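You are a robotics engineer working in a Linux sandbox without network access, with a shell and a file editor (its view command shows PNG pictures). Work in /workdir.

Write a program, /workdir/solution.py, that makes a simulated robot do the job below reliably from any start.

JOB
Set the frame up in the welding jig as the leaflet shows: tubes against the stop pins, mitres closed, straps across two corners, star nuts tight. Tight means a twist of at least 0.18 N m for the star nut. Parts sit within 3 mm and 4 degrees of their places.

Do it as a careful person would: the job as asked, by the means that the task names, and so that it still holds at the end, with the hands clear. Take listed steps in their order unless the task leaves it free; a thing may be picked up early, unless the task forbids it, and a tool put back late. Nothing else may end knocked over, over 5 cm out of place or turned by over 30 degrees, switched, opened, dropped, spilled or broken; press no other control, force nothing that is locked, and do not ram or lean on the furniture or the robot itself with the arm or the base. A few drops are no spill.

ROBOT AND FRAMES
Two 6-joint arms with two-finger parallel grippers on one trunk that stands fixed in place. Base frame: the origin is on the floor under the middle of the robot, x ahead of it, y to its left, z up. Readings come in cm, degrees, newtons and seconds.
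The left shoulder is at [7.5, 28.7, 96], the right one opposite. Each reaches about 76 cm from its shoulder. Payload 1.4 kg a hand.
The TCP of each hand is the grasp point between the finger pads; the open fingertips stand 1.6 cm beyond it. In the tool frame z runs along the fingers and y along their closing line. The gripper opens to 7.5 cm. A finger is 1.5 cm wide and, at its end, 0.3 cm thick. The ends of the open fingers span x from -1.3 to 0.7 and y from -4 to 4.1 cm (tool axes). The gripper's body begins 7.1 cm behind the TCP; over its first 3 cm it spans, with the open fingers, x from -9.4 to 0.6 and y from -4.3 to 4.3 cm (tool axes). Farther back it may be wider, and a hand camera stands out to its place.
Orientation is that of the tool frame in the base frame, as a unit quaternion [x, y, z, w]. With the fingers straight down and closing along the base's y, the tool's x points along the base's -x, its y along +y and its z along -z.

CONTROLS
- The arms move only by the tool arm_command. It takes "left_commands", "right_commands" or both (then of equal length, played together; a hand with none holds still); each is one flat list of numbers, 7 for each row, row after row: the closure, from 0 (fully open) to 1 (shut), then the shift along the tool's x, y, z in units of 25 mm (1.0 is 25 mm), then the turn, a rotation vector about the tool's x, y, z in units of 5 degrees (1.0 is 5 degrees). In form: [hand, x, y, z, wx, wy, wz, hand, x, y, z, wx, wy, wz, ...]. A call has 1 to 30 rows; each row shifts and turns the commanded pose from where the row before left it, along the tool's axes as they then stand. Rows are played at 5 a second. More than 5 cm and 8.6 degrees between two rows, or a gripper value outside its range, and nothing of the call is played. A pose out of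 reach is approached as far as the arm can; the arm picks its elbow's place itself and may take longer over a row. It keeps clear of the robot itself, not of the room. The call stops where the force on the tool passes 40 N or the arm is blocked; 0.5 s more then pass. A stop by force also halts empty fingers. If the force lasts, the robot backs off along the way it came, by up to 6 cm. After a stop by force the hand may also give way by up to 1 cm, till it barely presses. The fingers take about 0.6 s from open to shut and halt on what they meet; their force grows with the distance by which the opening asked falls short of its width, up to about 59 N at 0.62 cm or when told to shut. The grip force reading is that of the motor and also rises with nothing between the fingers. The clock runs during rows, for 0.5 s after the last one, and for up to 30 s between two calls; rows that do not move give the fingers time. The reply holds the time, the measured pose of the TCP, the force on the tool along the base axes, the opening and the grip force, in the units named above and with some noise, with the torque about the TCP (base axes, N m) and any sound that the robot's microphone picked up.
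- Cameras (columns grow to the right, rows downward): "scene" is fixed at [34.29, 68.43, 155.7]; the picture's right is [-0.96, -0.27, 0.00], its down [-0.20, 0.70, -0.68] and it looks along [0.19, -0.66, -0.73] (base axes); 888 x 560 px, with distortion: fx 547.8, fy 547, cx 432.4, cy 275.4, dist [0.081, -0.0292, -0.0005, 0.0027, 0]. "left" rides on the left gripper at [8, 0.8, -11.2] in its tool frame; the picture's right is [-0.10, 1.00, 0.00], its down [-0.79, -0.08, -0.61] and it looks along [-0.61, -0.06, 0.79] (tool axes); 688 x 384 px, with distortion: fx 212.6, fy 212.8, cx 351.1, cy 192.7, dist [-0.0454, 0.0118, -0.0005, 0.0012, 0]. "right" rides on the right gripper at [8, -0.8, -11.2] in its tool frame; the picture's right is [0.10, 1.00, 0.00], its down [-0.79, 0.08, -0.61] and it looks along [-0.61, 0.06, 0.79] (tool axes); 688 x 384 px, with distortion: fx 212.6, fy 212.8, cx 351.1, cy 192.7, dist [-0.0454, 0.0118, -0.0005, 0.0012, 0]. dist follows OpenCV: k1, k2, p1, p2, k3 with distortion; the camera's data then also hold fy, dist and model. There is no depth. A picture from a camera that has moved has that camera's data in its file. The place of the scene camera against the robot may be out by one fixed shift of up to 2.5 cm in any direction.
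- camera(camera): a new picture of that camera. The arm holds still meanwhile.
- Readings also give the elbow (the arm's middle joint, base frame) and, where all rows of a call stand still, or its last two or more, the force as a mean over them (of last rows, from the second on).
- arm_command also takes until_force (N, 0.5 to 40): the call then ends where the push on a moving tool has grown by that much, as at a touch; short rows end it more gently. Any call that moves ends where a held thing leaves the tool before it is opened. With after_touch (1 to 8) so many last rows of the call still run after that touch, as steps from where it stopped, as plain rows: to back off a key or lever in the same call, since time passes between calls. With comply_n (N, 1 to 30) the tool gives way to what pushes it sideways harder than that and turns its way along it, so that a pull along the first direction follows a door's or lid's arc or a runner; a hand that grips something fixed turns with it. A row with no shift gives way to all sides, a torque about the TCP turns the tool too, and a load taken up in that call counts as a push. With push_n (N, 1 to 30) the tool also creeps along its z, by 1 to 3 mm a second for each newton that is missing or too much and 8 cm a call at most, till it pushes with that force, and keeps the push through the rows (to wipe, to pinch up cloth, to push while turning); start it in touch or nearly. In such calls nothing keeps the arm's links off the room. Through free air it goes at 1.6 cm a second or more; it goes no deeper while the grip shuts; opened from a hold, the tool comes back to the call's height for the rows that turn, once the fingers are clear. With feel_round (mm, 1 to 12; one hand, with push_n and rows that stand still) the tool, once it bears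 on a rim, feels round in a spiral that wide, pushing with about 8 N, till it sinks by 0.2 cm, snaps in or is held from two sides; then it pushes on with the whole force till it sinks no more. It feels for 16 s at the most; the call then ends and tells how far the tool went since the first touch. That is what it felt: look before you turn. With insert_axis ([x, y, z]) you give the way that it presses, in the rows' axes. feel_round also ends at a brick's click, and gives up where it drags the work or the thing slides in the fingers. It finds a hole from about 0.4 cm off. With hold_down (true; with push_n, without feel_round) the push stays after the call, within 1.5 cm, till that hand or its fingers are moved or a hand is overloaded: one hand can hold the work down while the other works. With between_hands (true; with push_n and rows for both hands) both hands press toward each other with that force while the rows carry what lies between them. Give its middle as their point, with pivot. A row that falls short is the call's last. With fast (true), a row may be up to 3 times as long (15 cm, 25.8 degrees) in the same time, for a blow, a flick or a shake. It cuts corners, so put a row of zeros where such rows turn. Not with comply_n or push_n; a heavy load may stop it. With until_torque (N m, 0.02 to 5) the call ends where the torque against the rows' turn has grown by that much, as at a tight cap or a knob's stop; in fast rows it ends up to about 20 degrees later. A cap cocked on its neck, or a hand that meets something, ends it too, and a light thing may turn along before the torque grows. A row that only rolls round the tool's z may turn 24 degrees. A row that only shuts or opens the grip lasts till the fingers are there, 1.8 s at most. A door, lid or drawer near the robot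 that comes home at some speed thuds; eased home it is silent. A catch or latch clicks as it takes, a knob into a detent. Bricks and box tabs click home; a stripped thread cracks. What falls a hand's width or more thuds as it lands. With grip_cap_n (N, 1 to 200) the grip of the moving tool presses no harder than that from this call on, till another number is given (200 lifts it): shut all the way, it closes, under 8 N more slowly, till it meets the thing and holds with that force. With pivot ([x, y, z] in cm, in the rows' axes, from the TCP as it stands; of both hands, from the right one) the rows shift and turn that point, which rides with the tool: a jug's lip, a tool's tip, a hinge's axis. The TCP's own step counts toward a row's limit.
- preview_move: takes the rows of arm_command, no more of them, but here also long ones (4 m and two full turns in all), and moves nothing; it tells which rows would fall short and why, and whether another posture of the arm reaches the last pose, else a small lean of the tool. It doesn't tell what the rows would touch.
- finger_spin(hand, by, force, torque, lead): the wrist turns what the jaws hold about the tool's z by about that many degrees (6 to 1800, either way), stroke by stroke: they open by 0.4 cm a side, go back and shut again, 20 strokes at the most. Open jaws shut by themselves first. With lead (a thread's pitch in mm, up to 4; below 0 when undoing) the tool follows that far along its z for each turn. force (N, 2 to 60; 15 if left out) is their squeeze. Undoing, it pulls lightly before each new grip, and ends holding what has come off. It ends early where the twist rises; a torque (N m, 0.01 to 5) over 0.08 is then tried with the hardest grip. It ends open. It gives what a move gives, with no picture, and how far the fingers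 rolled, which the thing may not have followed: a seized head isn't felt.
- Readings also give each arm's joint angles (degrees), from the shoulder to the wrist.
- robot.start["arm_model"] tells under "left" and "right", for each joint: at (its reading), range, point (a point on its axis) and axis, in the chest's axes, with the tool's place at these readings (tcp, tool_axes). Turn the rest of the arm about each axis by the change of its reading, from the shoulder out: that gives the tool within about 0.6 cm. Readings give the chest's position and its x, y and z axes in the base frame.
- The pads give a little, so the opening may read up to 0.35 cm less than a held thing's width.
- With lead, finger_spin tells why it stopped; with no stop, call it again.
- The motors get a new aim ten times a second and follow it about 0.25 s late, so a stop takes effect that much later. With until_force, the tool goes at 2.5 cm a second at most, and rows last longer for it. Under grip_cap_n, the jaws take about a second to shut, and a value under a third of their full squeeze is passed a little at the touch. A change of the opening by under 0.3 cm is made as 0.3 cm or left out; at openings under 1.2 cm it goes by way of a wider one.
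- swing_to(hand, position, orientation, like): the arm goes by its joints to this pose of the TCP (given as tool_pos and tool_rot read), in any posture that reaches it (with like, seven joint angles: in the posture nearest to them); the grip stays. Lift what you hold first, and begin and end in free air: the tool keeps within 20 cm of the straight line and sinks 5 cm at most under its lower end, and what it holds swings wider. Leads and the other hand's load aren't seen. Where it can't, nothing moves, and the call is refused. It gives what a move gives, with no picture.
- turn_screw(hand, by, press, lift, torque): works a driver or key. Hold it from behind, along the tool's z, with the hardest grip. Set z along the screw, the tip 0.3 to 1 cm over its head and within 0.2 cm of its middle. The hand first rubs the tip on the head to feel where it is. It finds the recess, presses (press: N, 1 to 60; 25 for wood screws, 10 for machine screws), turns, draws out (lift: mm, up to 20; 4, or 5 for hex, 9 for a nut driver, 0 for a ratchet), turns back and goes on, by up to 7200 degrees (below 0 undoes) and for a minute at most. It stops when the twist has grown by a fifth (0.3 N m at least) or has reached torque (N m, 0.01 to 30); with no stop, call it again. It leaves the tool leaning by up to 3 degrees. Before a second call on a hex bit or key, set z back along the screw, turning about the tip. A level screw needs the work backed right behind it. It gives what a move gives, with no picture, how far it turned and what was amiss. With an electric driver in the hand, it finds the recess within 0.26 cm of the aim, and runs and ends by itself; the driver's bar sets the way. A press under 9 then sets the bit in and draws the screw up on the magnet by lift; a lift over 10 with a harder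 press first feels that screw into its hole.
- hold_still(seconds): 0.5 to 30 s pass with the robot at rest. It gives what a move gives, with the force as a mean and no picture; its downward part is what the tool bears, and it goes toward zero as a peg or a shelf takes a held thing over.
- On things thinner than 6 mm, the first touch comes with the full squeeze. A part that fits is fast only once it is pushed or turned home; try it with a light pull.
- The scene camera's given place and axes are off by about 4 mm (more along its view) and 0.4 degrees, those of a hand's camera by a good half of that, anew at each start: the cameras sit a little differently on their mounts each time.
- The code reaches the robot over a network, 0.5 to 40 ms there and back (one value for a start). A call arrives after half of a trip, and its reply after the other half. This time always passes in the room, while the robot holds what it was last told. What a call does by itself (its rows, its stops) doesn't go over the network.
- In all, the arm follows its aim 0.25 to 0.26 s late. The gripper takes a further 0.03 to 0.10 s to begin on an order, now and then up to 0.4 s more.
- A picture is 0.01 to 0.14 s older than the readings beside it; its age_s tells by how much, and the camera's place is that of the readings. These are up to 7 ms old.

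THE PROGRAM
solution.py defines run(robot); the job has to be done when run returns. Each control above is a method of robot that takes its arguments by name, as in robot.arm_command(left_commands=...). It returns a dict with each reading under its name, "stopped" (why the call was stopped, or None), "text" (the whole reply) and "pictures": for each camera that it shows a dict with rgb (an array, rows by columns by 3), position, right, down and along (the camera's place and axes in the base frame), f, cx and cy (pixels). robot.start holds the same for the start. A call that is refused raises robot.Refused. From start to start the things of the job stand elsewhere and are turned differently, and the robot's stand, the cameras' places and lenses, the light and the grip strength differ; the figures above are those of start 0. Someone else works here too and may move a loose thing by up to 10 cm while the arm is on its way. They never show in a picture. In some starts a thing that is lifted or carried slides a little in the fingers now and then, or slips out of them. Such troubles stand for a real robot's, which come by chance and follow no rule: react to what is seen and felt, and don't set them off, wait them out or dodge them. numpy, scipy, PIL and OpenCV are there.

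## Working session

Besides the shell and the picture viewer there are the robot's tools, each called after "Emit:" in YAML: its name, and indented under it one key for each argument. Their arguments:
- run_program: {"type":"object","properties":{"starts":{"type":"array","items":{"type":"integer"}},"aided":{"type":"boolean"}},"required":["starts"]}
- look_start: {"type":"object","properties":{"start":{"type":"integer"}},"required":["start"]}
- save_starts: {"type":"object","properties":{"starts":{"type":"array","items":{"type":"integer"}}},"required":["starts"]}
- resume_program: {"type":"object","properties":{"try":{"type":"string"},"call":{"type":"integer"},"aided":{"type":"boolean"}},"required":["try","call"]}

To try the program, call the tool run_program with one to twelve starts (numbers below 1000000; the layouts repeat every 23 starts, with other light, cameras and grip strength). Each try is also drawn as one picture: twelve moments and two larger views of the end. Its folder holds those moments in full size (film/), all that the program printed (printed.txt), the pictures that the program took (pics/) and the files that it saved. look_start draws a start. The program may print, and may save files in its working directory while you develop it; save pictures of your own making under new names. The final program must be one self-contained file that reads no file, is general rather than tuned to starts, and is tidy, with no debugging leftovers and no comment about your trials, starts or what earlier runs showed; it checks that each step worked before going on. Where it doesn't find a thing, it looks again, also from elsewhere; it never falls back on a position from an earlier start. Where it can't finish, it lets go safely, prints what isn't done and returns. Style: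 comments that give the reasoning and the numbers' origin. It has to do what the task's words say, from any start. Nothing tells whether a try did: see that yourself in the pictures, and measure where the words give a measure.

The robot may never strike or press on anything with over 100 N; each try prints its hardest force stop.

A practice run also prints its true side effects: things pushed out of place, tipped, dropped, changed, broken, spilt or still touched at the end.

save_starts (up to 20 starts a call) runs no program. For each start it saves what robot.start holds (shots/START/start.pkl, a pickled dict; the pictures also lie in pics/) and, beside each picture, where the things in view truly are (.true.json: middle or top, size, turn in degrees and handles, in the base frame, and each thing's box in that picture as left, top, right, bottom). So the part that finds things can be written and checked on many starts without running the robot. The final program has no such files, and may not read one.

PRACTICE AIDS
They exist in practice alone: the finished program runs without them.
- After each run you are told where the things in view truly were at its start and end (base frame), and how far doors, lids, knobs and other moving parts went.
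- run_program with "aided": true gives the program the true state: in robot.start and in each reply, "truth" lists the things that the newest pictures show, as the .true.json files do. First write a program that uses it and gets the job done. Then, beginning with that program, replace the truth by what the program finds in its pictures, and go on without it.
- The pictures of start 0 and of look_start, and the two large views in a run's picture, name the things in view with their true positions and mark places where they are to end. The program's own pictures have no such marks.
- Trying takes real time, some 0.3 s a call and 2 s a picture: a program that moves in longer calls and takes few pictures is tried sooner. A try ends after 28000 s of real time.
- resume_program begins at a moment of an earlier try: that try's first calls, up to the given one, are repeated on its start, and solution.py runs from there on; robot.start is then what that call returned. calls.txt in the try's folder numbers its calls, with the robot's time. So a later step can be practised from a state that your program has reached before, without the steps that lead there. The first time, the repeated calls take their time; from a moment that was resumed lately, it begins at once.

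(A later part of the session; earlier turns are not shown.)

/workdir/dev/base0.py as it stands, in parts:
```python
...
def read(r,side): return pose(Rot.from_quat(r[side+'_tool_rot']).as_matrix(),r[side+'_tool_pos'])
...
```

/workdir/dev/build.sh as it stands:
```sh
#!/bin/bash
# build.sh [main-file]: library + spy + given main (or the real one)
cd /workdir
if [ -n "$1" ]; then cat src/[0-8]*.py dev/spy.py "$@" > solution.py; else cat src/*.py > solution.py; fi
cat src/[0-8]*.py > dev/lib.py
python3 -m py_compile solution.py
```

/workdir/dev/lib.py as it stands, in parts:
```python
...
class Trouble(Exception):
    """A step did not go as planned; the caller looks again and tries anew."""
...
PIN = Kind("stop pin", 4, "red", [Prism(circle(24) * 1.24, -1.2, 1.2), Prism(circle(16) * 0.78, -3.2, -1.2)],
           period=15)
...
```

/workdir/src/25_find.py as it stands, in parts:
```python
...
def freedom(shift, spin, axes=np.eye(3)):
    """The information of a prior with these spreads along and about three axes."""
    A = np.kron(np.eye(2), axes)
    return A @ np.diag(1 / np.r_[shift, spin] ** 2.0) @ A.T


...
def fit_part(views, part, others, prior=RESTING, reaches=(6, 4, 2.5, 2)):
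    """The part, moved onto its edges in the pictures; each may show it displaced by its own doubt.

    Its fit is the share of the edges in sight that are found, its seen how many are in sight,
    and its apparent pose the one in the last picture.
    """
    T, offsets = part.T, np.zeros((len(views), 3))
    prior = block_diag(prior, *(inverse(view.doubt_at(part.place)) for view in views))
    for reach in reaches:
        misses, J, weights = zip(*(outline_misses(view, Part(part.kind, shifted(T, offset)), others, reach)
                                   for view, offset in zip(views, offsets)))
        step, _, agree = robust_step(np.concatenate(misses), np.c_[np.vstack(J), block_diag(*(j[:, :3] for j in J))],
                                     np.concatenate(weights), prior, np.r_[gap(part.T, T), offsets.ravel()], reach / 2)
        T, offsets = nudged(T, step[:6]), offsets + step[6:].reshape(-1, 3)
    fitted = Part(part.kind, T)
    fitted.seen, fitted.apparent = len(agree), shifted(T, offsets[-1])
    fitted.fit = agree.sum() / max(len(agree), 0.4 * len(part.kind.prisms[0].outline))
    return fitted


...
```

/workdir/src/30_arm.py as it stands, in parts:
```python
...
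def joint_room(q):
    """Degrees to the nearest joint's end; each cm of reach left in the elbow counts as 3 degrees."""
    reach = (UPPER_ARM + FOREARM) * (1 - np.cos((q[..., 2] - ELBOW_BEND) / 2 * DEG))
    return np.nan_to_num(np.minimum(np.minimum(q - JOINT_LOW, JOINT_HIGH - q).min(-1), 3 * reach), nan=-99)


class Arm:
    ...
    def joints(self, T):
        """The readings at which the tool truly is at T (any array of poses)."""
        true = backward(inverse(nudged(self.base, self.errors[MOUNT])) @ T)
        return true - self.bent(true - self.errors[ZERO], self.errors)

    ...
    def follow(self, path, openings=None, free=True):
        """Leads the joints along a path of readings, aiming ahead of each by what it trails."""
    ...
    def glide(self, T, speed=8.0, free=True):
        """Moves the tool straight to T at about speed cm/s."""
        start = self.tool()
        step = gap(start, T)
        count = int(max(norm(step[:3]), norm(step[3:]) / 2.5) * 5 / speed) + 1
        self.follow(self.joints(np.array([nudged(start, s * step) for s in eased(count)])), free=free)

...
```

```bash
cd /workdir && cat src/30_arm.py src/40_plan.py
```

```text
# ---------------------------------------------------------------- the arms

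# Link lengths and the elbow's built-in bend, from robot.start["arm_model"].  Joints here
# are: swivel, shoulder, elbow, wrist pitch, wrist yaw and roll, signed alike for both arms.
SHOULDER_OUT, UPPER_ARM, FOREARM, WRIST_LINK, ELBOW_BEND = 2.0, 26.4, 25.22, 7.4, 13.77
WRIST = np.array([-4.4, 0.0, -16.63])       # where yaw and roll axes cross, in the tool's frame
JOINT_LOW = np.array([-140, -85, ELBOW_BEND, -88, -88, -118])
JOINT_HIGH = np.array([140, 118, 175, 88, 88, 118])
# A moving joint trails its aim by its friction over its stiffness (measured, degrees).
TRAIL = np.array([0.26, 0.75, 0.52, 0.36, 0.38, 0.44])

# What the readings miss, as mean and spread of each unknown: the mount's shift and tilt,
# the joints' zero points, their sag under gravity, the gears' play, the camera's seat, and
# a remainder in each joint that lasts only while the posture does.
MOUNT, ZERO, SAG, PLAY, SEAT, REST = (slice(0, 6), slice(6, 12), slice(12, 16), slice(16, 22),
                                      slice(22, 28), slice(28, 34))
ERROR_MEAN = np.r_[np.zeros(12), 0.3, 0.2, 0.6, -0.4, 0.18, 0.05, 0.03, 0.02, 0.06, 0.05, np.zeros(12)]
ERROR_SPREAD = np.r_[3, 3, 1.5, 1, 1, 4, 0.3, 1, 1, 3, 3, 3, 0.3, 0.4, 0.4, 0.3, 0.05, [0.03] * 5,
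                     [0.25] * 3, [0.25] * 3, 0.06, 0.06, 0.08, 0.1, 0.1, 0.1]


def forward(q):
    """The tool's pose from the arm's mount, for any array of joint readings."""
    swivel, shoulder, elbow, pitch, yaw, roll = np.moveaxis(q, -1, 0)
    slants = np.stack([shoulder, shoulder + elbow - ELBOW_BEND, shoulder + elbow + pitch], -1) * DEG
    links = np.array([[UPPER_ARM], [FOREARM], [WRIST_LINK]])
    plane = turn(2, swivel)
    R = plane @ turn(1, shoulder + elbow + pitch) @ turn(0, yaw) @ turn(2, roll)
    return pose(R, plane[..., 0] * (SHOULDER_OUT + np.sin(slants) @ links) + UP * (np.cos(slants) @ links) - R @ WRIST)


def backward(T):
    """The joints (elbow up) for any array of tool poses from the mount; NaN out of reach."""
    R = T[..., :3, :3]
    wrist = T[..., :3, 3] + R @ WRIST
    swivel = np.degrees(np.arctan2(wrist[..., 1], wrist[..., 0]))
    M = turn(2, -swivel) @ R
    slope = np.arctan2(M[..., 0, 2], M[..., 2, 2]) % (2 * np.pi)
    out = norm(wrist[..., :2]) - SHOULDER_OUT - WRIST_LINK * np.sin(slope)
    high = wrist[..., 2] - WRIST_LINK * np.cos(slope)
    cosine = (out ** 2 + high ** 2 - UPPER_ARM ** 2 - FOREARM ** 2) / (2 * UPPER_ARM * FOREARM)
    bend = np.arccos(np.where(abs(cosine) <= 1, cosine, np.nan))
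    shoulder = np.arctan2(out, high) - np.arctan2(FOREARM * np.sin(bend), UPPER_ARM + FOREARM * cosine)
    elbow = bend + ELBOW_BEND * DEG
    return np.stack([swivel * DEG, shoulder, elbow, slope - shoulder - elbow,
                     -np.arcsin(np.clip(M[..., 1, 2], -1, 1)), np.arctan2(M[..., 1, 0], M[..., 1, 1])], -1) / DEG


def joint_room(q):
    """Degrees to the nearest joint's end; each cm of reach left in the elbow counts as 3 degrees."""
    reach = (UPPER_ARM + FOREARM) * (1 - np.cos((q[..., 2] - ELBOW_BEND) / 2 * DEG))
    return np.nan_to_num(np.minimum(np.minimum(q - JOINT_LOW, JOINT_HIGH - q).min(-1), 3 * reach), nan=-99)


class Arm:
    """One arm with its hand and camera, and a Kalman filter of what its readings miss."""

    def __init__(self, robot, side):
        self.robot, self.side = robot, side
        self.sign = 1 if side == "left" else -1
        model = robot.start["arm_model"][side]
        self.mount = pose(p=(*model["point"][0][:2], robot.start["chest position"][2]))
        self.opening = self.asked = FULL_OPENING
        self.note(robot.start)
        axes = Rotation.from_matrix(np.array(model["tool_axes"]).T).as_matrix()
        self.camera = inverse(pose(axes, robot.start[side + "_tool_pos"])) @ View(robot.start["pictures"][side]).T
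        self.base = self.mount                   # the mount in the jig's frame, once that is found
        self.errors, self.spread = ERROR_MEAN.copy(), np.diag(ERROR_SPREAD ** 2)
        self.slack = np.zeros(6)                 # on which flank of its gear each joint lies, -1 to 1
        self.q_seen = self.q
        self.aim = None                          # the commanded pose, where it is known
        self.load = None                         # the held part, with its pose in the tool's frame
        self.wood = None                         # the bench's hues in this camera
        self.find_seat(View(robot.start["pictures"][side]))
        self.field = View(robot.start["pictures"][side])         # what the camera sees past the open hand
        self.field.paint(self.field.free, hand_solids(FULL_OPENING), self.lens(), 6)
        self.field.free = ndimage.minimum_filter(self.field.free, 15, mode="constant")

    # ---- readings and the model

    def note(self, reply):
        """Takes in a reply.  The joints read to 0.1 degree only; the tool's place refines them."""
        j = reply[self.side + "_joint angles"]
        q = np.array([-self.sign * j[0], j[1], j[3], j[4], -self.sign * (j[5] - 90), -self.sign * j[6]])
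        place = np.array(reply[self.side + "_tool_pos"]) - self.mount[:3, 3]
        miss, J = slopes(lambda s: forward(q + s)[:3, 3] - place, 6)
        self.q = q - np.linalg.solve(J.T @ J + 0.1 * np.eye(6), J.T @ miss)
        self.opening, self.reply = reply[self.side + "_opening"], reply
        return reply

    def bent(self, q, errors):
        """What the joints truly are beyond their readings q."""
        upper, fore, hand = np.sin(np.radians([q[..., 1], q[..., 1] + q[..., 2] - ELBOW_BEND, q[..., 1:4].sum(-1)]))
        none = np.zeros_like(upper)
        weight = np.stack([none, upper + 0.6 * fore + 0.1 * hand, fore + 0.2 * hand, hand,
                           np.sin(q[..., 4] * DEG), none], -1)
        return errors[ZERO] + errors[REST] + weight * np.r_[0, errors[SAG], 0] - errors[PLAY] * self.slack

    def tool(self, q=None, errors=None):
        """The tool's true pose at the readings q, or now."""
        q, errors = self.q if q is None else q, self.errors if errors is None else errors
        return nudged(self.base, errors[MOUNT]) @ forward(q + self.bent(q, errors))

    def lens(self, errors=None):
        """The camera's true pose in the tool's frame."""
        return nudged(self.camera, (self.errors if errors is None else errors)[SEAT])

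    def joints(self, T):
        """The readings at which the tool truly is at T (any array of poses)."""
        true = backward(inverse(nudged(self.base, self.errors[MOUNT])) @ T)
        return true - self.bent(true - self.errors[ZERO], self.errors)

    def play(self, T):
        """How many degrees of joint travel are left at any array of tool poses; below 0 out of reach."""
        # The slab that carries the arms ends 10 cm ahead of their mounts; the other arm waits 60 cm aside.
        ahead = apply(inverse(self.base) @ T, [WRIST, self.camera[:3, 3], (0, 0, 0)])
        clear = (ahead[..., 0] > (17, 14, 18)).all(-1) & (self.sign * ahead[..., 2, 1] > -50)
        return np.where(clear, joint_room(self.joints(T)), -99)

    def picture(self):
        view = View(self.robot.camera(camera=self.side)["pictures"][self.side])
        view.T = self.tool() @ self.lens()
        view.paint(view.free, hand_solids(self.opening), self.lens(), 2)
        return view

    def find_seat(self, view):
        """Measures how the camera sits on the hand, by the outline of the wide open fingers."""
        points, outward, along = finger_outline(FULL_OPENING)
        view.free[:] = 1
        prior, seat = inverse(self.spread[SEAT, SEAT]), self.errors[SEAT].copy()
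        for reach in (7, 4, 3, 2, 2):
            found, normal, rise = find_edges(view, view.grey, points, outward, along, reach, nudged(self.camera, seat))
            misses, J = slopes(lambda s: ((view.project(points, nudged(self.camera, seat + s)) - found)
                                          * normal).sum(1), 6)
            step, info, _ = robust_step(misses, J, np.clip(rise / 3 - 0.5, 0, 1), prior,
                                        seat - self.errors[SEAT], reach / 2.5)
            seat += step
        self.errors[SEAT], self.spread[SEAT, SEAT] = seat, inverse(prior + info)

    def learn(self, view, holes):
        """Corrects the view's pose and the arm's model by the holes; says whether any were seen."""
        keep = np.ones(len(self.errors))
        keep[REST] = np.exp(-norm(self.q - self.q_seen) / 15 - 0.3)
        self.q_seen = self.q
        self.errors = ERROR_MEAN + keep * (self.errors - ERROR_MEAN)
        self.spread = self.spread * np.outer(keep, keep) + np.diag((1 - keep ** 2) * ERROR_SPREAD ** 2)
        view.T = expected = self.tool() @ self.lens()
        _, H = slopes(lambda s: gap(expected, self.tool(errors=self.errors + s) @ self.lens(self.errors + s)),
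                      len(self.errors))
        doubt = H @ self.spread @ H.T
        info = sight_plate(view, holes, doubt)
        if info is not None:
            gain = self.spread @ H.T @ inverse(doubt)
            self.errors = self.errors + gain @ gap(expected, view.T)
            self.spread = self.spread - gain @ (doubt - inverse(inverse(doubt) + info)) @ gain.T
        view.tool, view.doubt = view.T @ inverse(self.lens()), H @ self.spread @ H.T
        return info is not None

    def anchor(self, view):
        """Finds the plate anywhere in a view and takes its frame from then on; says whether it did."""
        T = search_plate(view)
        if T is None:
            return False
        # The mount stands upright, so only the place and the heading are taken over.
        seen = view.T @ inverse(T)
        self.base = inverse(flat(seen[0, 3], seen[1, 3], TABLE_HEIGHT, heading(seen[:3, 0]))) @ self.mount
        return self.learn(view, HOLES)

    # ---- moving

    def swing(self, q):
        """Goes to the readings q through free air, which also fixes the commanded pose anew."""
        T = self.mount @ forward(q)
        s = -self.sign
        like = [s * q[0], q[1], 0, q[2], q[3], 90 + s * q[4], s * q[5]]
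        before = self.q
        try:
            reply = self.note(self.robot.swing_to(
                hand=self.side, position=T[:3, 3].tolist(), like=[float(a) for a in like],
                orientation=Rotation.from_matrix(T[:3, :3]).as_quat().tolist()))
        except self.robot.Refused as refusal:
            raise Trouble(f"the {self.side} arm may not swing there: {refusal}")
        self.slack = np.clip(self.slack + (self.q - before) / 0.2, -1, 1)
        self.aim = None if reply["stopped"] else forward(q)

    def send(self, aims, openings=None, **options):
        """Plays joint aims as rows, five a second."""
        if self.aim is None:
            self.aim = forward(self.q)
        openings = np.broadcast_to(self.asked if openings is None else openings, len(aims))
        rows = []
        for q, opening in zip(aims, openings):
            step = inverse(self.aim) @ forward(q)
            # Rows count to two decimals; rounding here keeps the commanded pose known exactly.
            row = np.round(gap(pose(), step) / (2.5, 2.5, 2.5, 5, 5, 5), 2)
            self.aim = self.aim @ nudged(pose(), row * (2.5, 2.5, 2.5, 5, 5, 5))
            rows.append([round(1 - opening / FULL_OPENING, 2), *row])
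        self.asked = openings[-1]
        for first in range(0, len(rows), 30):
            try:
                reply = self.note(self.robot.arm_command(
                    **{self.side + "_commands": np.ravel(rows[first:first + 30]).tolist()}, **options))
            except self.robot.Refused as refusal:
                self.aim = None
                raise Trouble(f"the {self.side} arm refused a move: {refusal}")
            if reply["stopped"]:
                self.aim = None
                raise Trouble(f"the {self.side} arm was stopped: {reply['stopped']}")

    def follow(self, path, openings=None, free=True):
        """Leads the joints along a path of readings, aiming ahead of each by what it trails."""
        path = np.array(path)
        if joint_room(path).min() < 0.2:
            raise Trouble(f"the {self.side} arm cannot reach there")
        before, passed, lead, aims = self.q, self.q, np.zeros(6), []
        for q in path:
            moves = abs(q - passed) > 0.04
            lead = np.where(moves, np.sign(q - passed), lead)
            self.slack = np.clip(self.slack + (q - before) / 0.2, -1, 1)
            passed, before = np.where(moves, q, passed), q
            aims.append(q + lead * TRAIL)
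        # A row to arrive, then the aim goes back to where friction holds the joints both ways.
        self.send(np.clip([*aims, aims[-1], path[-1]], JOINT_LOW + 0.3, JOINT_HIGH - 0.3), openings)
        if free:        # in free air, half of a miss is chance and half a drift of the commanded pose
            self.aim = forward(backward(self.aim) - 0.5 * (path[-1] - self.q))

    def sweep(self, *stations, opening=None, speed=15.0):
        """Moves the joints evenly from station to station, easing in and out; opens on the way."""
        stations = np.array([self.q, *stations])
        fine = np.linspace(0, len(stations) - 1, 20 * len(stations))
        path = np.stack([np.interp(fine, np.arange(len(stations)), joint) for joint in stations.T], -1)
        poses = forward(path)
        steps = np.array([gap(A, B) for A, B in zip(poses, poses[1:])])
        # Rows per step; a turn of 1.8 degrees counts like 1 cm, as in the rows' own limits.
        size = np.max([norm(steps[:, :3]), norm(steps[:, 3:]) / 1.8, abs(np.diff(path[:, :3], axis=0)).max(1) / 1.5], 0)
        rows = np.r_[0, np.cumsum(size * 5 / speed + 1e-6)]
        # Two rows at rest follow, since a picture is a little older than the readings beside it.
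        at = np.r_[eased(int(rows[-1]) + 2), 1, 1] * rows[-1]
        self.follow(np.stack([np.interp(at, rows, joint) for joint in path.T], -1), opening)

    def glide(self, T, speed=8.0, free=True):
        """Moves the tool straight to T at about speed cm/s."""
        start = self.tool()
        step = gap(start, T)
        count = int(max(norm(step[:3]), norm(step[3:]) / 2.5) * 5 / speed) + 1
        self.follow(self.joints(np.array([nudged(start, s * step) for s in eased(count)])), free=free)

    def settle(self, T, within, point=(0, 0, 0), tries=8):
        """Corrects till a point of the tool is that near to where T has it; height counts a third.

        Each correction ends about 1.2 mm off at random, so the measure is eased with every try.
        """
        for done in range(tries):
            if norm((apply(T, point) - apply(self.tool(), point)) * (1, 1, 0.33)) < within * (1 + done / 8):
                return
            self.follow([self.joints(T)])

    def grip(self, opening):
        """Opens or shuts the fingers to this width while the arm stands; returns the width read."""
        self.send([backward(self.aim)], opening)
        return self.opening
# ---------------------------------------------------------------- planning

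class Relief:
    """The heights of all that stands on the bench, to tell how much room a point has.

    A hand that clears these heights also comes and goes freely from straight above.
    """
    STEP, REACH = 0.2, np.array([50, 90])
    MARGINS = np.array([0, 0.2, 0.4, 0.6, 1.0, 1.4, 2.2])

    def __init__(self, parts, backdrop):
        height = backdrop.copy()
        solids = [apply(part.T, prism.corners) for part in parts for prism in part.kind.prisms]
        for corners in sorted(solids, key=lambda corners: corners[:, 2].max()):
            outline = cv2.convexHull(self.cells(corners)[:, ::-1].copy())
            cv2.fillConvexPoly(height, outline, float(corners[:, 2].max()))
        sizes = 2 * np.rint(self.MARGINS / self.STEP).astype(int) + 1
        self.heights = np.stack([cv2.dilate(height, cv2.getStructuringElement(cv2.MORPH_ELLIPSE, (size, size)))
                                 for size in sizes], -1)

    @classmethod
    def cells(cls, points):
        return np.rint(np.clip(points[..., :2] + cls.REACH, 0, 2 * cls.REACH) / cls.STEP).astype(np.int32)

    def under(self, points):
        """The heights at the points, and the greatest ones within each margin of them."""
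        cells = self.cells(points)
        return self.heights[cells[..., 0], cells[..., 1]]

    def room(self, points):
        """How far sideways the worst of the points is from anything higher; below 0 if inside it."""
        return np.r_[-0.2, self.MARGINS][(points[..., 2, None] > self.under(points)).all(-2).sum(-1)]


PAD = np.array([-0.1, 0, 0.9])      # the point between the pads that goes to a thing's middle
HOVER = 3.5                         # lifts a pin out of its hole and a strap off its stud


class Grips:
    """The ways to hold a kind of thing, as poses of the tool in the thing's frame.

    The fingers close across the thing's y.  A grip may pitch about that line (above 0 with
    the camera low), tilt sideways, lie toward the camera's end of the thing, and be shallow.
    The fingertips stay spare cm over the thing's underside.
    """

    def __init__(self, kind, width, spare, ways):
        self.width, self.spare = width, spare
        rolls = (0, 180) if kind.period == 360 else (0,)
        pitch, self.tilt, along, self.shallow, self.cost, roll = np.array([
            (*way, roll) for way in ways for roll in rolls]).T
        R = turn(0, self.tilt) @ turn(1, 180 - pitch)
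        self.poses = pose(turn(2, roll)) @ pose(R, np.outer(along, (-1, 0, 0)) - R @ PAD)
        self.alike = pose(turn(2, np.arange(0, 360, kind.period)))

    def tools(self, part):
        """The tool's poses for every grip and like turn of a part, and how far each was raised."""
        T = part.T @ self.alike @ self.poses[:, None]
        floor = apply(part.T, part.kind.prisms[0].corners)[:, 2].min() + self.spare + self.shallow[:, None]
        tips = box((FINGER[0, 1], FINGER_FRONT), (self.width / 2 + 0.8, -self.width / 2 - 0.8), FINGERTIP)
        raised = np.maximum(floor - apply(T, tips)[..., 2].min(-1), 0)
        return shifted(T, raised[..., None] * UP), raised


def tilted(pitches, alongs):
    """Grips that only serve to fetch a far thing nearer, as the thing may roll in them."""
    return [(pitch, tilt, along, 0, (tilt / 25) ** 2) for pitch in pitches for tilt in (-27, -18, -9, 9, 18, 27)
            for along in alongs]


PITCHES = range(-30, 50, 10)
GRIPS = {
    PIN: Grips(PIN, 2.48, 0.4, [(pitch, 0, 0, 0, 0) for pitch in range(-135, 136, 5)]),
    # Held 4 cm off its middle, a long tube shows the camera one of its ends.
    LONG: Grips(LONG, 2.0, 0.35, [(pitch, 0, along, 0, abs(along - 4) / 15) for pitch in PITCHES
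                                  for along in (-2, 1, 2.5, 4, 6)] + tilted(PITCHES, (0, 4, 7))),
    # The finger has to pass between two stop pins, so the short tube's grips lie close together.
    SHORT: Grips(SHORT, 2.0, 0.35, [(pitch, 0, along, shallow, shallow / 4 + abs(along) / 20) for pitch in PITCHES
                                    for along in (-2, -1, -0.6, -0.3, 0, 0.3, 0.6, 1, 2) for shallow in (0, 0.55)]
                 + tilted(PITCHES, (0,))),
    STRAP: Grips(STRAP, 2.15, 0.15, [(pitch, 0, along, 0, abs(along) / 10) for pitch in PITCHES
                                     for along in (-2.5, -1.2, 0, 1.2, 2.5)] + tilted(PITCHES, (0,))),
    NUT: Grips(NUT, 3.5, -0.15, [(pitch, 0, 0, 0, 0) for pitch in range(-30, 50, 5)]),
}


class Stop:
    """A pose at which a part rests on its way, with the cost of each arm's grips on it there."""

    def __init__(self, arms, part, last=False):
        self.part, self.grips, self.room = part, GRIPS[part.kind], None
        self.tools, raised = self.grips.tools(part)
        lean = np.degrees(np.arccos(np.clip(-self.tools[..., 2, 2], -1, 1)))
        possible = (lean < 66) & (raised < 1.1) & ((self.grips.tilt == 0) | (not last))[:, None]
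        self.cost = np.full((len(arms),) + lean.shape, np.inf)
        T = self.tools[possible]
        for cost, arm in zip(self.cost, arms):
            play = np.minimum(arm.play(T), arm.play(shifted(T, HOVER * UP)) + 1)
            cost[possible] = np.where(play > 2, 0.6 * ramp(-play, -9, -2) ** 2, np.inf)
        self.cost += 0.3 * (lean / 45) ** 2 + self.grips.cost[:, None] / 2

    def measure(self, relief):
        """Adds the cost of tight room, for fingers that stand 3 mm off the part."""
        possible = np.isfinite(self.cost).any(0)
        self.room = np.full(possible.shape, -0.2)
        self.room[possible] = relief.room(apply(self.tools[possible], hand_points(self.grips.width + 0.6)))
        self.cost += np.interp(self.room, (-0.2, 0, 0.2, 0.4, 0.6, 1.0), (1e6, 1.5, 0.7, 0.35, 0.15, 0))


def cheapest_legs(stops, goals):
    """The cheapest way from the first stop to one of the next few: (cost, [(from, arm, grip, to)]).

    Every leg costs 1 besides its grip's cost at both ends; four legs are the most.
    """
    cost = np.array([stop.cost.min(-1).ravel() for stop in stops])
    ahead = np.full(len(stops), np.inf)
    ahead[1:1 + goals] = 0
    grip, then = np.zeros(len(stops), int), np.zeros(len(stops), int)
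    for _ in range(4):
        putting = cost + ahead[:, None]
        putting[0] = np.inf
        taking = 1 + cost + putting.min(0)
        better = taking.min(1) < ahead
        ahead[better], grip[better] = taking.min(1)[better], taking.argmin(1)[better]
        then[better] = putting.argmin(0)[grip[better]]
    legs, at = [], 0
    while 0 < ahead[at] < 1e5:
        legs.append((stops[at], *divmod(grip[at], stops[0].cost.shape[1]), stops[then[at]]))
        at = then[at]
    return ahead[0], legs


def plan_legs(arms, part, goals, rests, relief):
    """The legs that bring a part to one of the goals, by way of some of the rests if need be."""
    stops = [Stop(arms, part)] + [Stop(arms, Part(part.kind, T), last=True) for T in goals]
    for detours in (False, True):
        if detours:
            stops += [Stop(arms, Part(part.kind, T)) for T in rests()]
        # Room is slow to measure, so that is done only for the stops of the best way so far.
        while True:
            cost, legs = cheapest_legs(stops, len(goals))
            unmeasured = {stop for leg in legs for stop in (leg[0], leg[3]) if stop.room is None}
            if not unmeasured:
                break
            for stop in unmeasured:
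                stop.measure(relief)
        if cost < 2.2:          # no detour can be cheaper than this
            break
    return cost, legs


def resting_places(kind, relief, bench):
    """Poses at which a part can be put down for a new grip: bench holds the spots to choose from."""
    if kind is PIN:
        turns = pose(turn(2, np.arange(0, 360, 30)) @ turn(1, 90), 1.24 * UP)
        places = [flat(*hole + 1.2 * UP) for hole in HOLES if relief.room(hole[None] + 0.1 * UP) > 2]
    else:
        turns, places = pose(turn(2, np.arange(0, kind.period, 30)), -kind.bottom * UP), []
    for spot in bench:
        level = relief.under(spot)[0]
        T = shifted(turns, spot + level * UP)
        under = relief.under(apply(T, kind.points))
        # Flat ground with 1 cm to spare all round; on the plate a lying pin would roll into a hole.
        good = (abs(under[..., [0, 4]] - level) < 0.01).all((1, 2))
        if level == 0 or (abs(level - PLATE_TOP) < 0.01 and kind is not PIN):
            places += list(T[good])
    return places
```

```bash
cd /workdir && cat src/50_bench.py src/60_hands.py
```

```text
# ---------------------------------------------------------------- keeping track of the bench

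CRUISE = 9.0        # hand and load travel this high: the studs, the tallest things, reach 7.4


class Bench:
    """Both arms, and what they have seen on the bench."""

    def __init__(self, robot):
        self.arms = [Arm(robot, side) for side in ("left", "right")]
        self.parts = []                     # the loose things that rest somewhere, as last seen
        self.backdrop = np.zeros(grid((0, 0), Relief.REACH, 0, Relief.STEP).shape[:2], np.float32)
        self.busy = None                    # the arm that is over the bench
        self.chance = np.random.default_rng(0)

    def others(self, part=None):
        return JIG + [other for other in self.parts if other is not part]

    def relief(self, without=None):
        return Relief(self.others(without), self.backdrop)

    def spots(self, step, z=0.0, inset=0.0):
        """A field of points over the bench."""
        points = grid(BENCH.mean(0), np.ptp(BENCH, axis=0) / 2 - inset, TABLE_HEIGHT + z, step)
        return apply(self.arms[0].base @ inverse(self.arms[0].mount), points.reshape(-1, 3))

    # ---- getting about

    @staticmethod
    def waiting(arm):
        """Drawn in, raised and swivelled 45 degrees away from the other arm."""
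        return np.array([45.0 * arm.sign, 5, 92, 75, 0, 0])

    def park(self):
        if self.busy:
            self.travel(self.busy, self.waiting(self.busy))
            self.busy = None

    def headroom(self, arm, q):
        """How far hand and load are over the bench, or over the leaflet less 5 cm, at the readings q."""
        points = hand_points(max(arm.opening, arm.asked))[::3]
        if arm.load:
            points = np.vstack([points, apply(arm.load.T, arm.load.kind.prisms[-1].corners)])
        points = apply(arm.tool(q), points)
        cells = Relief.cells(points)
        return (points[..., 2] - np.maximum(self.backdrop[cells[..., 0], cells[..., 1]] - 5, 0)).min(-1)

    def raised(self, arm, q, extra):
        """Readings with the hand lifted to cruising height, and by extra up and back, by shoulder and elbow."""
        place = forward(q)[:3, 3]
        goal = place + extra * (UP - 0.7 * turn(2, q[0])[:, 0])
        for _ in range(4):
            goal = goal + UP * max(CRUISE - self.headroom(arm, q) - (goal - forward(q)[:3, 3])[2], 0)
            miss, J = slopes(lambda s: forward(q + np.r_[0, s, 0, 0, 0])[:3, 3] - goal, 2)
            q = np.clip(q - np.r_[0, np.linalg.solve(J.T @ J + 1e-4 * np.eye(2), J.T @ miss), 0, 0, 0],
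                        JOINT_LOW + 1, JOINT_HIGH - 1)
        return q

    def travel(self, arm, q, opening=None):
        """Lifts the hand, takes it across and lowers it to the readings q; the other arm makes way."""
        if self.busy is not arm:
            self.park()
            self.busy = arm
        for extra in (0, 2, 5, 9, 14, 20):
            start, end = self.raised(arm, arm.q, extra), self.raised(arm, q, extra)
            if self.headroom(arm, np.linspace(start, end, 30)).min() > CRUISE - 1:
                break
        arm.sweep(start, end, q, opening=opening)

    # ---- looking

    def look(self, arm):
        """A picture, with its pose and the arm's model corrected by the holes that it shows."""
        view = arm.picture()
        things = self.others()[1:] + ([Part(arm.load.kind, arm.tool() @ arm.load.T)] if arm.load else [])
        rims = (HOLES[:, None] + HOLE_RADIUS * circle(6)).reshape(-1, 3)
        arm.learn(view, HOLES[in_sight(view, rims, things).reshape(-1, 6).mean(1) > 0.8])
        if arm.wood is None:
            arm.wood = wood_hue(view)
        view.tints = tint_maps(view, arm.wood)
        return view

    def look_at(self, arm, points, had, enough):
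        """Takes the picture that adds most to the detail in which the points have been seen.

        had holds that detail and is brought up to date; beyond enough nothing counts as a gain.
        """
        count = 2500
        yaw, lean, roll, distance = self.chance.uniform((-40, 0, -110, 8), (40, 50, 110, 32), (count, 4)).T
        aims = points[self.chance.integers(len(points), size=count)] + self.chance.normal(0, 3, (count, 3)) * (1, 1, 0)
        outward = heading((aims - arm.base[:3, 3]).T)
        R = pointing(outward + roll, lean, outward + yaw)
        T = pose(R, aims - R[..., 2] * distance[:, None])
        T = T[(arm.play(T) > 4) & (T[:, 2, 3] < 32)]
        T = T[self.headroom(arm, arm.joints(T)) > CRUISE]
        if not len(T):
            return None

        def shown(cameras, points):
            seen = arm.field.sample(arm.field.free, arm.field.project(apply(inverse(cameras), points), pose()))
            return seen * detail(cameras[:, None, :3, 3], points)

        cameras = T @ arm.lens()
        gain = np.maximum(np.minimum(shown(cameras, points), enough) - had, 0).sum(1)
        gain *= 1 + np.minimum(shown(cameras, HOLES).sum(1) / 50, 1)       # holes in sight fix the pose
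        self.travel(arm, arm.joints(T[gain.argmax()]), FULL_OPENING)
        view = self.look(arm)
        np.maximum(had, shown(view.T[None], points)[0], out=had)
        return view

    def find_jig(self, arm):
        """Looks along the bench till the plate is found, then at its holes from several sides."""
        for x, y in ((46, 12), (46, 27), (46, -3), (56, 12), (38, 12), (46, 42), (46, -18)):
            outward = heading((x, y) - arm.mount[:2, 3])
            R = pointing(outward, np.arange(0, 60, 3), outward)
            T = pose(R, (x, y, TABLE_HEIGHT) - R @ (0, 0, 28))
            q = arm.joints(T[(joint_room(arm.joints(T)) > 4).argmax()])
            self.park() if self.busy is not arm else None
            self.busy = arm
            arm.sweep(q)
            if arm.anchor(arm.picture()):
                return [self.look(arm)] + [self.look_at(arm, HOLES, had, 9) for had in [np.zeros(len(HOLES))] * 2]
        raise Trouble("the jig's plate was not found")

    def find_leaflet(self, views):
        """Takes all that is broad and not wooden behind the plate for the leaflet, which leans back 20 degrees."""
        points = grid((0, 0), Relief.REACH, 0, Relief.STEP)
        pale = from_above(views, "grey", points, []) * (points[..., 0] > PLATE_HALF[0] + 5) * (abs(points[..., 1]) < 35)
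        broad = ndimage.maximum_filter(ndimage.uniform_filter(pale, 27) > 0.65, 21)
        self.backdrop = np.minimum(np.maximum.accumulate(broad).cumsum(0) * Relief.STEP * 2.7, 27).astype(np.float32)

    def missing(self):
        return [kind for kind in (HOLDER, LONG, SHORT, STRAP, NUT, PIN)
                for _ in range(kind.count - sum(part.kind is kind for part in self.parts))]

    def pick_out(self, views, middle, reach):
        """Adds the missing things that the views show."""
        for kind in dict.fromkeys(self.missing()):
            while kind in self.missing() and (part := seek(views, kind, self.others(), middle, reach)):
                self.parts.append(part)

    def survey(self):
        views = []
        for arm in self.arms:
            arm.swing(self.waiting(arm))
        for arm in self.arms:
            views += self.find_jig(arm)
            self.find_leaflet(views)
            points = self.spots(3, 1.5, 2)
            points = points[(arm.sign * points[:, 1] > 10) & (abs(points[:, 1]) < 52)]
            had = np.zeros(len(points))
            views += [self.look_at(arm, points, had, 5) for _ in range(5)]
        self.find_leaflet(views)
        self.views = views
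        self.pick_out(views, (5, 0), (27, 58))


# ---------------------------------------------------------------- taking and putting

class Hands(Bench):
    """Takes parts up and puts them down."""

    def sight(self, arm, part):
        """Looks at a part that the hand hovers over; returns it as the hand has to go for it."""
        view = self.look(arm)
        seen = fit_part([view], part, self.others(part))
        print("   sight", part.kind.name, gap(part.T, seen.T), seen.apparent[2, 3] - seen.T[2, 3], round(seen.fit, 2), seen.seen)
        if seen.fit < 0.35:
            raise Trouble(f"the {part.kind.name} is not where it was")
        part.T = seen.T
        return Part(part.kind, seen.apparent)

    def inspect(self, arm):
        """Measures how the load sits in the fingers."""
        view, load = self.look(arm), arm.load
        if arm.opening < GRIPS[load.kind].width - 0.9:
            raise Trouble(f"the {load.kind.name} has slipped out")
        view.doubt, axes = np.zeros((6, 6)), view.tool[:3, :3]
        # One picture tells little of depth and tilt, so these stay as gripped while that explains it.
        gripped = Part(load.kind, view.tool @ load.gripped)
        seen = fit_part([view], gripped, [], freedom((0.1, 0.03, 0.07), (0.4, 0.6, 0.4), axes), (4, 2.5, 2))
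        print("   inspect", gap(load.gripped, inverse(view.tool) @ seen.T), round(seen.fit, 2), seen.seen, arm.opening)
        load.T = inverse(view.tool) @ seen.T

    def take(self, arm, stop, grip):
        part, grips = stop.part, stop.grips
        like = stop.cost[self.arms.index(arm), grip].argmin()
        opening = grips.width + np.clip(0.3 + stop.room[grip, like], 0.6, 1.6)
        self.travel(arm, arm.joints(shifted(stop.tools[grip, like], HOVER * UP)), opening)
        seen = self.sight(arm, part)
        T = grips.tools(seen)[0][grip, like]
        arm.settle(shifted(T, HOVER * UP), 0.2)
        arm.glide(T, 5)
        arm.settle(T, 0.15, tries=3)
        print("   at grip", gap(T, arm.tool()))
        arm.grip(0)
        print("   gripped", gap(T, arm.tool()), arm.opening, arm.reply[arm.side + "_gripper_force"])
        self.parts.remove(part)
        load = inverse(arm.tool()) @ seen.T
        load[1, 3] = 0
        arm.load = Part(part.kind, load)
        arm.load.gripped = load
        arm.glide(shifted(T, HOVER * UP), 5)
        self.inspect(arm)

    def bring(self, arm, stop, grip):
        """Carries the load over a stop; returns the pose that it is to take there."""
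        planned = stop.tools[grip, stop.cost[self.arms.index(arm), grip].argmin()]
        goals = stop.part.T @ stop.grips.alike
        goal = goals[np.argmax(((planned @ arm.load.T)[:3, :3] * goals[:, :3, :3]).sum((1, 2)))]
        self.travel(arm, arm.joints(shifted(goal @ inverse(arm.load.T), HOVER * UP)))
        self.inspect(arm)
        return goal
```

```bash
cd /workdir && cat dev/spy.py dev/h.py dev/g2.py dev/show.py dev/p2.py
```

```text
import pickle,time
np.set_printoptions(suppress=True,precision=2,linewidth=200)
LOG=[]; TRUTH={}
class Spy:
    def __init__(s,robot): s.r=robot; s.start=robot.start; s.Refused=robot.Refused; s.n=0; s.truth=[]
    def __getattr__(s,k):
        f=getattr(s.r,k)
        def g(**kw):
            s.n+=1; r=f(**kw); s.reply=r
            if k=='camera':
                s.last=r['pictures'][kw['camera']]; s.truth=r.get('truth',[])
            return r
        return g
_look=Bench.look
def _spy_look(self,arm):
    pre=arm.tool(); q0=arm.q; v=_look(self,arm); r=arm.robot
    if CHAT: print(f'  [{r.n}] look {arm.side} holes {getattr(v,"holes",0)} corr',gap(pre,arm.tool()),'sd',np.sqrt(np.diag(v.doubt_at(arm.tool()[:3,3]))))
    pic=dict(r.last); pic['rgb']=cv2.imencode('.png',pic['rgb'])[1] if KEEP else None
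    LOG.append(dict(n=r.n,side=arm.side,pic=pic,T=v.T,lens=arm.lens(),opening=arm.opening,truth=r.truth,holes=getattr(v,'holes',0),
        parts=[(p.kind.name,p.T) for p in self.parts],load=arm.load and (arm.load.kind.name,arm.load.T),wood=arm.wood,doubt=v.doubt,q=arm.q))
    v.n=r.n
    return v
Bench.look=_spy_look; KEEP=True
def dump(): pickle.dump(LOG,open('log.pkl','wb'))
CHAT=True
_follow=Arm.follow
def _spy_follow(self,path,*a,**k):
    q0=self.q; r=_follow(self,path,*a,**k); miss=self.q-path[-1]
    if CHAT and abs(miss).max()>0.6: print(f'  [{self.robot.n}] miss',miss,'rows',len(path),'peak',abs(np.diff(np.r_[[q0],path],axis=0)).max(0).round(1))
    return r
Arm.follow=_spy_follow
PIN_GOALS=[flat(x,y,PLATE_TOP+1.2) for x,y in ((2.5,12.5),(-2.5,12.5),(-7.5,7.5),(-7.5,-7.5))]
def state(a,goal,tag):
    r=a.reply; P=a.tool()@a.load.T; tip=apply(P,(0,0,a.load.kind.bottom))-apply(goal,(0,0,a.load.kind.bottom))
    print(f'   [{a.robot.n}]',tag,'tip',tip,'rot',gap(goal,P)[3:],'F',np.array(r[a.side+'_contact_force']),'M',np.array(r[a.side+'_ft_torque']),'open',a.opening,r['stopped'] or '')
def describe(b,leg):
    a,arm,g,c=leg; G=a.grips.poses[g]; out=f"{'LR'[arm]} {a.part.kind.name} p{np.degrees(np.arctan2(-G[2,0],-G[2,2])):.0f} t{a.grips.tilt[g]:.0f}"
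    for s in (a,c):
        k=s.cost[arm,g].argmin(); T=s.tools[g,k]; out+=f" {s.part.place} lean{np.degrees(np.arccos(-T[2,2])):.0f} j{b.arms[arm].play(T):.0f} r{s.room[g,k]:.1f}"
    return out
def truth(a,name):
    print('   truth',[(t['centre'],t['yaw'],t['tilt']) for t in a.robot.truth if name in t['name'] and 'holder' not in t['name']])

def quick(b,sides):
    global CHAT
    CHAT=False; views=[]
    for a in b.arms: a.swing(b.waiting(a))
    for a in b.arms: views+=b.find_jig(a)
    for a in b.arms:
        if a.side in sides:
            pts=b.spots(3,1.5,2); pts=pts[(a.sign*pts[:,1]>10)&(abs(pts[:,1])<52)]; had=np.zeros(len(pts))
            views+=[b.look_at(a,pts,had,5) for _ in range(3)]
    b.find_leaflet(views); b.pick_out(views,(5,0),(27,58))
def best_leg(b,kind,goals,done=()):
    best=(np.inf,)
    for p in b.parts:
        if p.kind is kind and p not in done:
            rel=b.relief(p); c,legs=plan_legs(b.arms,p,goals,lambda:resting_places(kind,rel,b.spots(6,0,5)),rel)
            if c<best[0]: best=(c,legs)
    print('LEG',round(best[0],2),len(best[1]),describe(b,best[1][0])); return best[1]
def raw(a,rows,**opt):
    t=a.reply['clock']; r=a.note(a.robot.arm_command(**{a.side+'_commands':list(map(float,np.ravel(rows)))},**opt)); a.aim=None
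    print('   raw',opt.keys(),round(r['clock']-t,1),'s:',' / '.join(l for l in r['text'].split('\n') if not l.startswith(('left_','right_','clock','chest','truth')))[:400])
    return r
def run(robot):
    global CHAT
    b=Hands(Spy(robot))
    try:
        quick(b,['right'])
        leg=best_leg(b,PIN,PIN_GOALS[:1])[0]; a=b.arms[leg[1]]
        b.take(a,leg[0],leg[2]); goal=b.bring(a,leg[3],leg[2])
        for k,(hole,off) in enumerate([((2.5,12.5),(0,0)),((-2.5,12.5),(0.3,0)),((-7.5,7.5),(0,0.3)),((-7.5,-7.5),(0,0)),((2.5,2.5),(-0.3,0)),((2.5,2.5),(0,0))]):
            goal=goal.copy(); goal[:2,3]=hole
            at=lambda h:shifted(goal@inverse(a.load.T),(*off,h))
            if not a.play(at(3.5))>1: continue
            b.travel(a,a.joints(at(3.5))); b.inspect(a); a.settle(at(3.5),0.1); state(a,goal,'hover')
            a.glide(at(2.2),3); state(a,goal,'above')
            axis=(a.tool()[:3,:3].T@-UP).round(3).tolist()
            raw(a,[[1,0,0,0,0,0,0]]*3,push_n=8,feel_round=5,insert_axis=axis); state(a,goal,'felt')
            b.look(a); state(a,goal,'seen'); print([t['centre'] for t in a.robot.truth if 'pin' in t['name'] and t['centre'][2]>76.75])
            a.glide(at(3.5),5); state(a,goal,'out')
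    finally: dump()
from lib import *
import pickle
np.set_printoptions(suppress=True,precision=2,linewidth=200)
def canvas(rgb,k): return cv2.resize(np.clip(rgb,0,255).astype(np.uint8)[...,::-1],None,fx=k,fy=k,interpolation=cv2.INTER_CUBIC)
def dots(im,uv,k,col=(0,255,0),r=1):
    for u,v in uv.reshape(-1,2):
        if abs(u)<2000 and abs(v)<2000: cv2.circle(im,(int(((u+.5)*k-.5)*16),int(((v+.5)*k-.5)*16)),int(r*16),col,-1,cv2.LINE_AA,4)
def tile(ims,n,path='/tmp/a.png'):
    ims=list(ims)
    while len(ims)%n: ims.append(ims[0]*0)
    cv2.imwrite(path,np.vstack([np.hstack(ims[i:i+n]) for i in range(0,len(ims),n)]))
def mkview(e):
    v=View(e['pic']); v.T=e['T']; v.paint(v.free,hand_solids(e['opening']),e['lens'],2); v.tool=v.T@inverse(e['lens']); v.doubt=e.get('doubt',np.eye(6)*.01); return v
KINDS={k.name:k for k in (PIN,LONG,SHORT,STRAP,NUT,HOLDER)}
def loadlog(run):
    import glob
    out=[]
    for e in pickle.load(open(glob.glob(f'/workdir/runs/{run}*/log.pkl')[0],'rb')):
        e['pic']['rgb']=cv2.imdecode(e['pic']['rgb'],1)
        v=mkview(e); v.tints=tint_maps(v,e['wood']); v.e=e; v.n=e['n']; v.parts=[Part(KINDS[k],T) for k,T in e['parts']]
        v.load=e['load'] and Part(KINDS[e['load'][0]],v.tool@e['load'][1]); out.append(v)
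    return out
def overlay(v,parts=(),k=1,holes=True):
    im=canvas(v.rgb,k)
    if holes: dots(im,v.project(HOLES),k,(0,255,0),1)
    for p in parts:
        cam=inverse(p.T)@v.T
        pts=np.concatenate([pr.edges(cam[:3,3]) for pr in p.kind.prisms] if p.kind is PIN else [p.kind.prisms[0].rim,p.kind.circles],1)[0]
        dots(im,v.project(pts,cam),k,(255,255,0),.5+.25*k)
    cv2.putText(im,f"{v.n} h{v.e['holes']}",(5,20),0,.6,(0,0,255),2)
    return im
from show import *
import time,sys
L=pickle.load(open('layouts2.pkl','rb')); L[18]['J']=np.array([46,10.5]); L[2]['J']=np.array([46,20.5]); L[10]['J']=np.array([46,10.5])
FOOT=[72,71,68,75,70,70,75,71,70,71,73,70,73,74,67,66,72,71,68,69,70,71,80]
class Fake:
    def __init__(s,n): s.start=pickle.load(open(f'../shots/{n}/start.pkl','rb'))
KIND={'red stop pin':PIN,'long mitred tube':LONG,'short mitred tube':SHORT,'corner strap':STRAP,'star nut':NUT}
GOALS=[(PIN,[flat(x,y,PLATE_TOP+1.2) for x,y in ((2.5,12.5),(-2.5,12.5),(-7.5,7.5),(-7.5,-7.5))]),
 (SHORT,[flat(0,10.25,PLATE_TOP+1)]),(LONG,[flat(-5.25,0,PLATE_TOP+1,90)]),(LONG,[flat(5.25,0,PLATE_TOP+1,-90)]),(SHORT,[flat(0,-10.25,PLATE_TOP+1,180)]),
 (STRAP,[flat(*s,PLATE_TOP+2.5,45) for s in STUDS]),(NUT,[flat(*s,STUD_TOP+1.0,0) for s in STUDS])]
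def layout(n,flip=0):
    J=L[n]['J']; W=flat(-J[0],-J[1],-74); parts=[]
    for t in L[n]['things']:
        kind=KIND.get(t['name'],HOLDER); R=turn(2,t['yaw']+(180*flip if kind in(LONG,SHORT) else 0)); c=apply(W,t['centre'])
        if kind is PIN:
            if t['tilt']: R=turn(2,t['yaw']+90+180*flip)@turn(1,t['tilt'])
            c=c+R[:,2]*1.0
        parts.append(Part(kind,pose(R,c)))
    arms=[Arm(Fake(n),s) for s in('left','right')]
    for a in arms: a.base=W@a.mount
    g=grid((0,0),Relief.REACH,0,Relief.STEP)
    back=(np.clip(g[...,0]+J[0]-FOOT[n],0,12)*2.3*(abs(g[...,1]+1)<22)).astype(np.float32)
    b=grid((48,10),(15,45),74,5).reshape(-1,3); bench=apply(W,b)
    return arms,parts,back,bench
def describe(arms,leg):
    a,arm,g,b=leg; out=''
    for s in (a,b):
        k=s.cost[arm,g].argmin(); T=s.tools[g,k]; q=arms[arm].joints(T)
        out+=f" ({s.part.place[0]:.0f},{s.part.place[1]:.0f}{'L' if s.part.T[2,2]<.5 else ''}) lean{np.degrees(np.arccos(-T[2,2])):.0f} j{joint_room(q):.0f} r{s.room[g,k]:.1f}"
    G=a.grips.poses[g]
    return f"{'LR'[arm]} p{np.degrees(np.arctan2(-G[2,0],-G[2,2])):.0f}"+(f" t{a.grips.tilt[g]:.0f}" if a.grips.tilt[g] else '')+out
if __name__=='__main__':
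  for n in map(int,sys.argv[1:]):
    arms,parts,back,bench=layout(n,n%2); print('== layout',n,L[n]['J']); done=[]
    for kind,goals in GOALS:
        goals=list(goals)
        while goals:
            t0=time.time(); best=(np.inf,[],None)
            for p in parts:
                if p.kind is kind and p not in done:
                    rel=Relief(JIG+[o for o in parts if o is not p],back)
                    c,legs=plan_legs(arms,p,goals,lambda:resting_places(kind,rel,bench),rel)
                    if c<best[0]: best=(c,legs,p)
            c,legs,p=best
            if not legs: print('  ',kind.name,'NO PLAN',[p.place for p in parts if p.kind is kind and p not in done]); break
            if c>1.8: print('  ',kind.name,f'{c:.2f} {time.time()-t0:.1f}s',' ; '.join(describe(arms,l) for l in legs))
            p.T=legs[-1][3].part.T; done.append(p); goals=[g for g in goals if norm(g[:3,3]-p.place)>1]
```

View /workdir/start0/pics/000_scene.png

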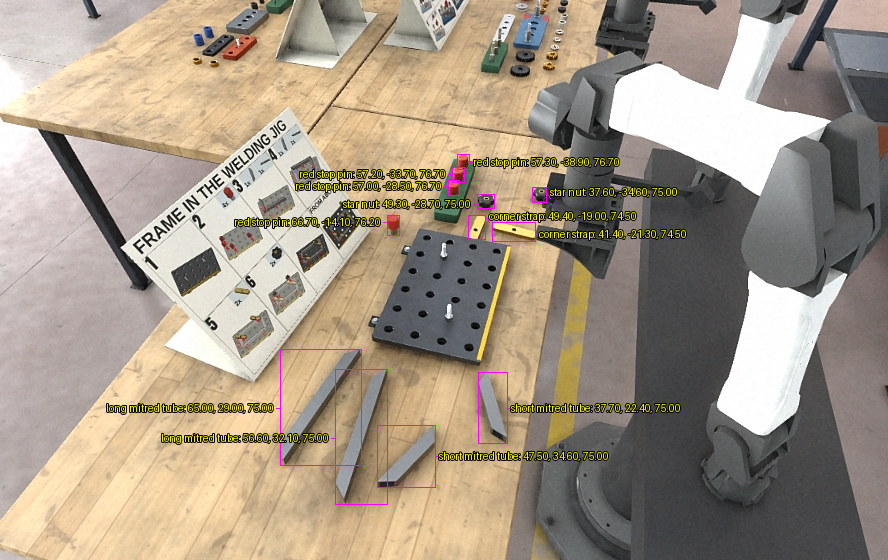

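```bash
cd /workdir && ls runs runs/022_start11 && cat runs/022_start11/printed.txt | tail -30
```

```text
runs:
003_start9
004_start0
005_start0
005_start23
006_start9
007_start9
008_start7
009_start0
010_start0
011_start0
012_start0
013_start11
013_start20
013_start6
013_start8
014_start11
015_start11
016_start11
016_start6
017_start6
018_start6
019_start11
020_start11
021_start11
022_start11

runs/022_start11:
calls.txt
film
film.png
log.pkl
pics
printed.txt
solution.py
           ~~~~~~~~~~~~^^
Refused: row 1 steps farther than a row can; nothing moved

During handling of the above exception, another exception occurred:

Traceback (most recent call last):
  File "solution.py", line 1387, in run
    b.take(a,leg[0],leg[2]); goal=b.bring(a,leg[3],leg[2])
    ~~~~~~^^^^^^^^^^^^^^^^^
  File "solution.py", line 1293, in take
    arm.settle(shifted(T, HOVER * UP), 0.2)
    ~~~~~~~~~~^^^^^^^^^^^^^^^^^^^^^^^^^^^^^
  File "solution.py", line 927, in settle
    self.follow([self.joints(T)])
    ~~~~~~~~~~~^^^^^^^^^^^^^^^^^^
  File "solution.py", line 1344, in _spy_follow
    q0=self.q; r=_follow(self,path,*a,**k); miss=self.q-path[-1]
                 ~~~~~~~^^^^^^^^^^^^^^^^^^
  File "solution.py", line 894, in follow
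    self.send(np.clip([*aims, aims[-1], path[-1]], JOINT_LOW + 0.3, JOINT_HIGH - 0.3), openings)
    ~~~~~~~~~^^^^^^^^^^^^^^^^^^^^^^^^^^^^^^^^^^^^^^^^^^^^^^^^^^^^^^^^^^^^^^^^^^^^^^^^^^^^^^^^^^^
  File "solution.py", line 876, in send
    raise Trouble(f"the {self.side} arm refused a move: {refusal}")
<run_path>.Trouble: the left arm refused a move: row 1 steps farther than a row can; nothing moved
```

```bash
cd /workdir && python3 - <<'E'
import re
p='src/25_find.py'; s=open(p).read()
s=s.replace("""    T, offsets = part.T, np.zeros((len(views), 3))
""","""    T, offsets = part.T, np.zeros((len(views), 3))
    if part.kind is PIN:            # a turn about its own axis does not show
        prior = prior + freedom((1e3, 1e3, 1e3), (1e3, 1e3, 0.01), T[:3, :3])
""")
open(p,'w').write(s)
p='src/30_arm.py'; s=open(p).read()
s=s.replace("""                return
            self.follow([self.joints(T)])
""","""                return
            self.glide(T)
""")
open(p,'w').write(s)
p='src/50_bench.py'; s=open(p).read()
s=s.replace("""the other arm makes way.\"\"\"
        if self.busy""","""the other arm makes way.\"\"\"
        if not joint_room(q) > 0.2:
            raise Trouble(f"the {arm.side} arm cannot reach there")
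        if self.busy""")
open(p,'w').write(s)
E
dev/build.sh dev/h.py dev/g2.py
```

```text
(no output)
```

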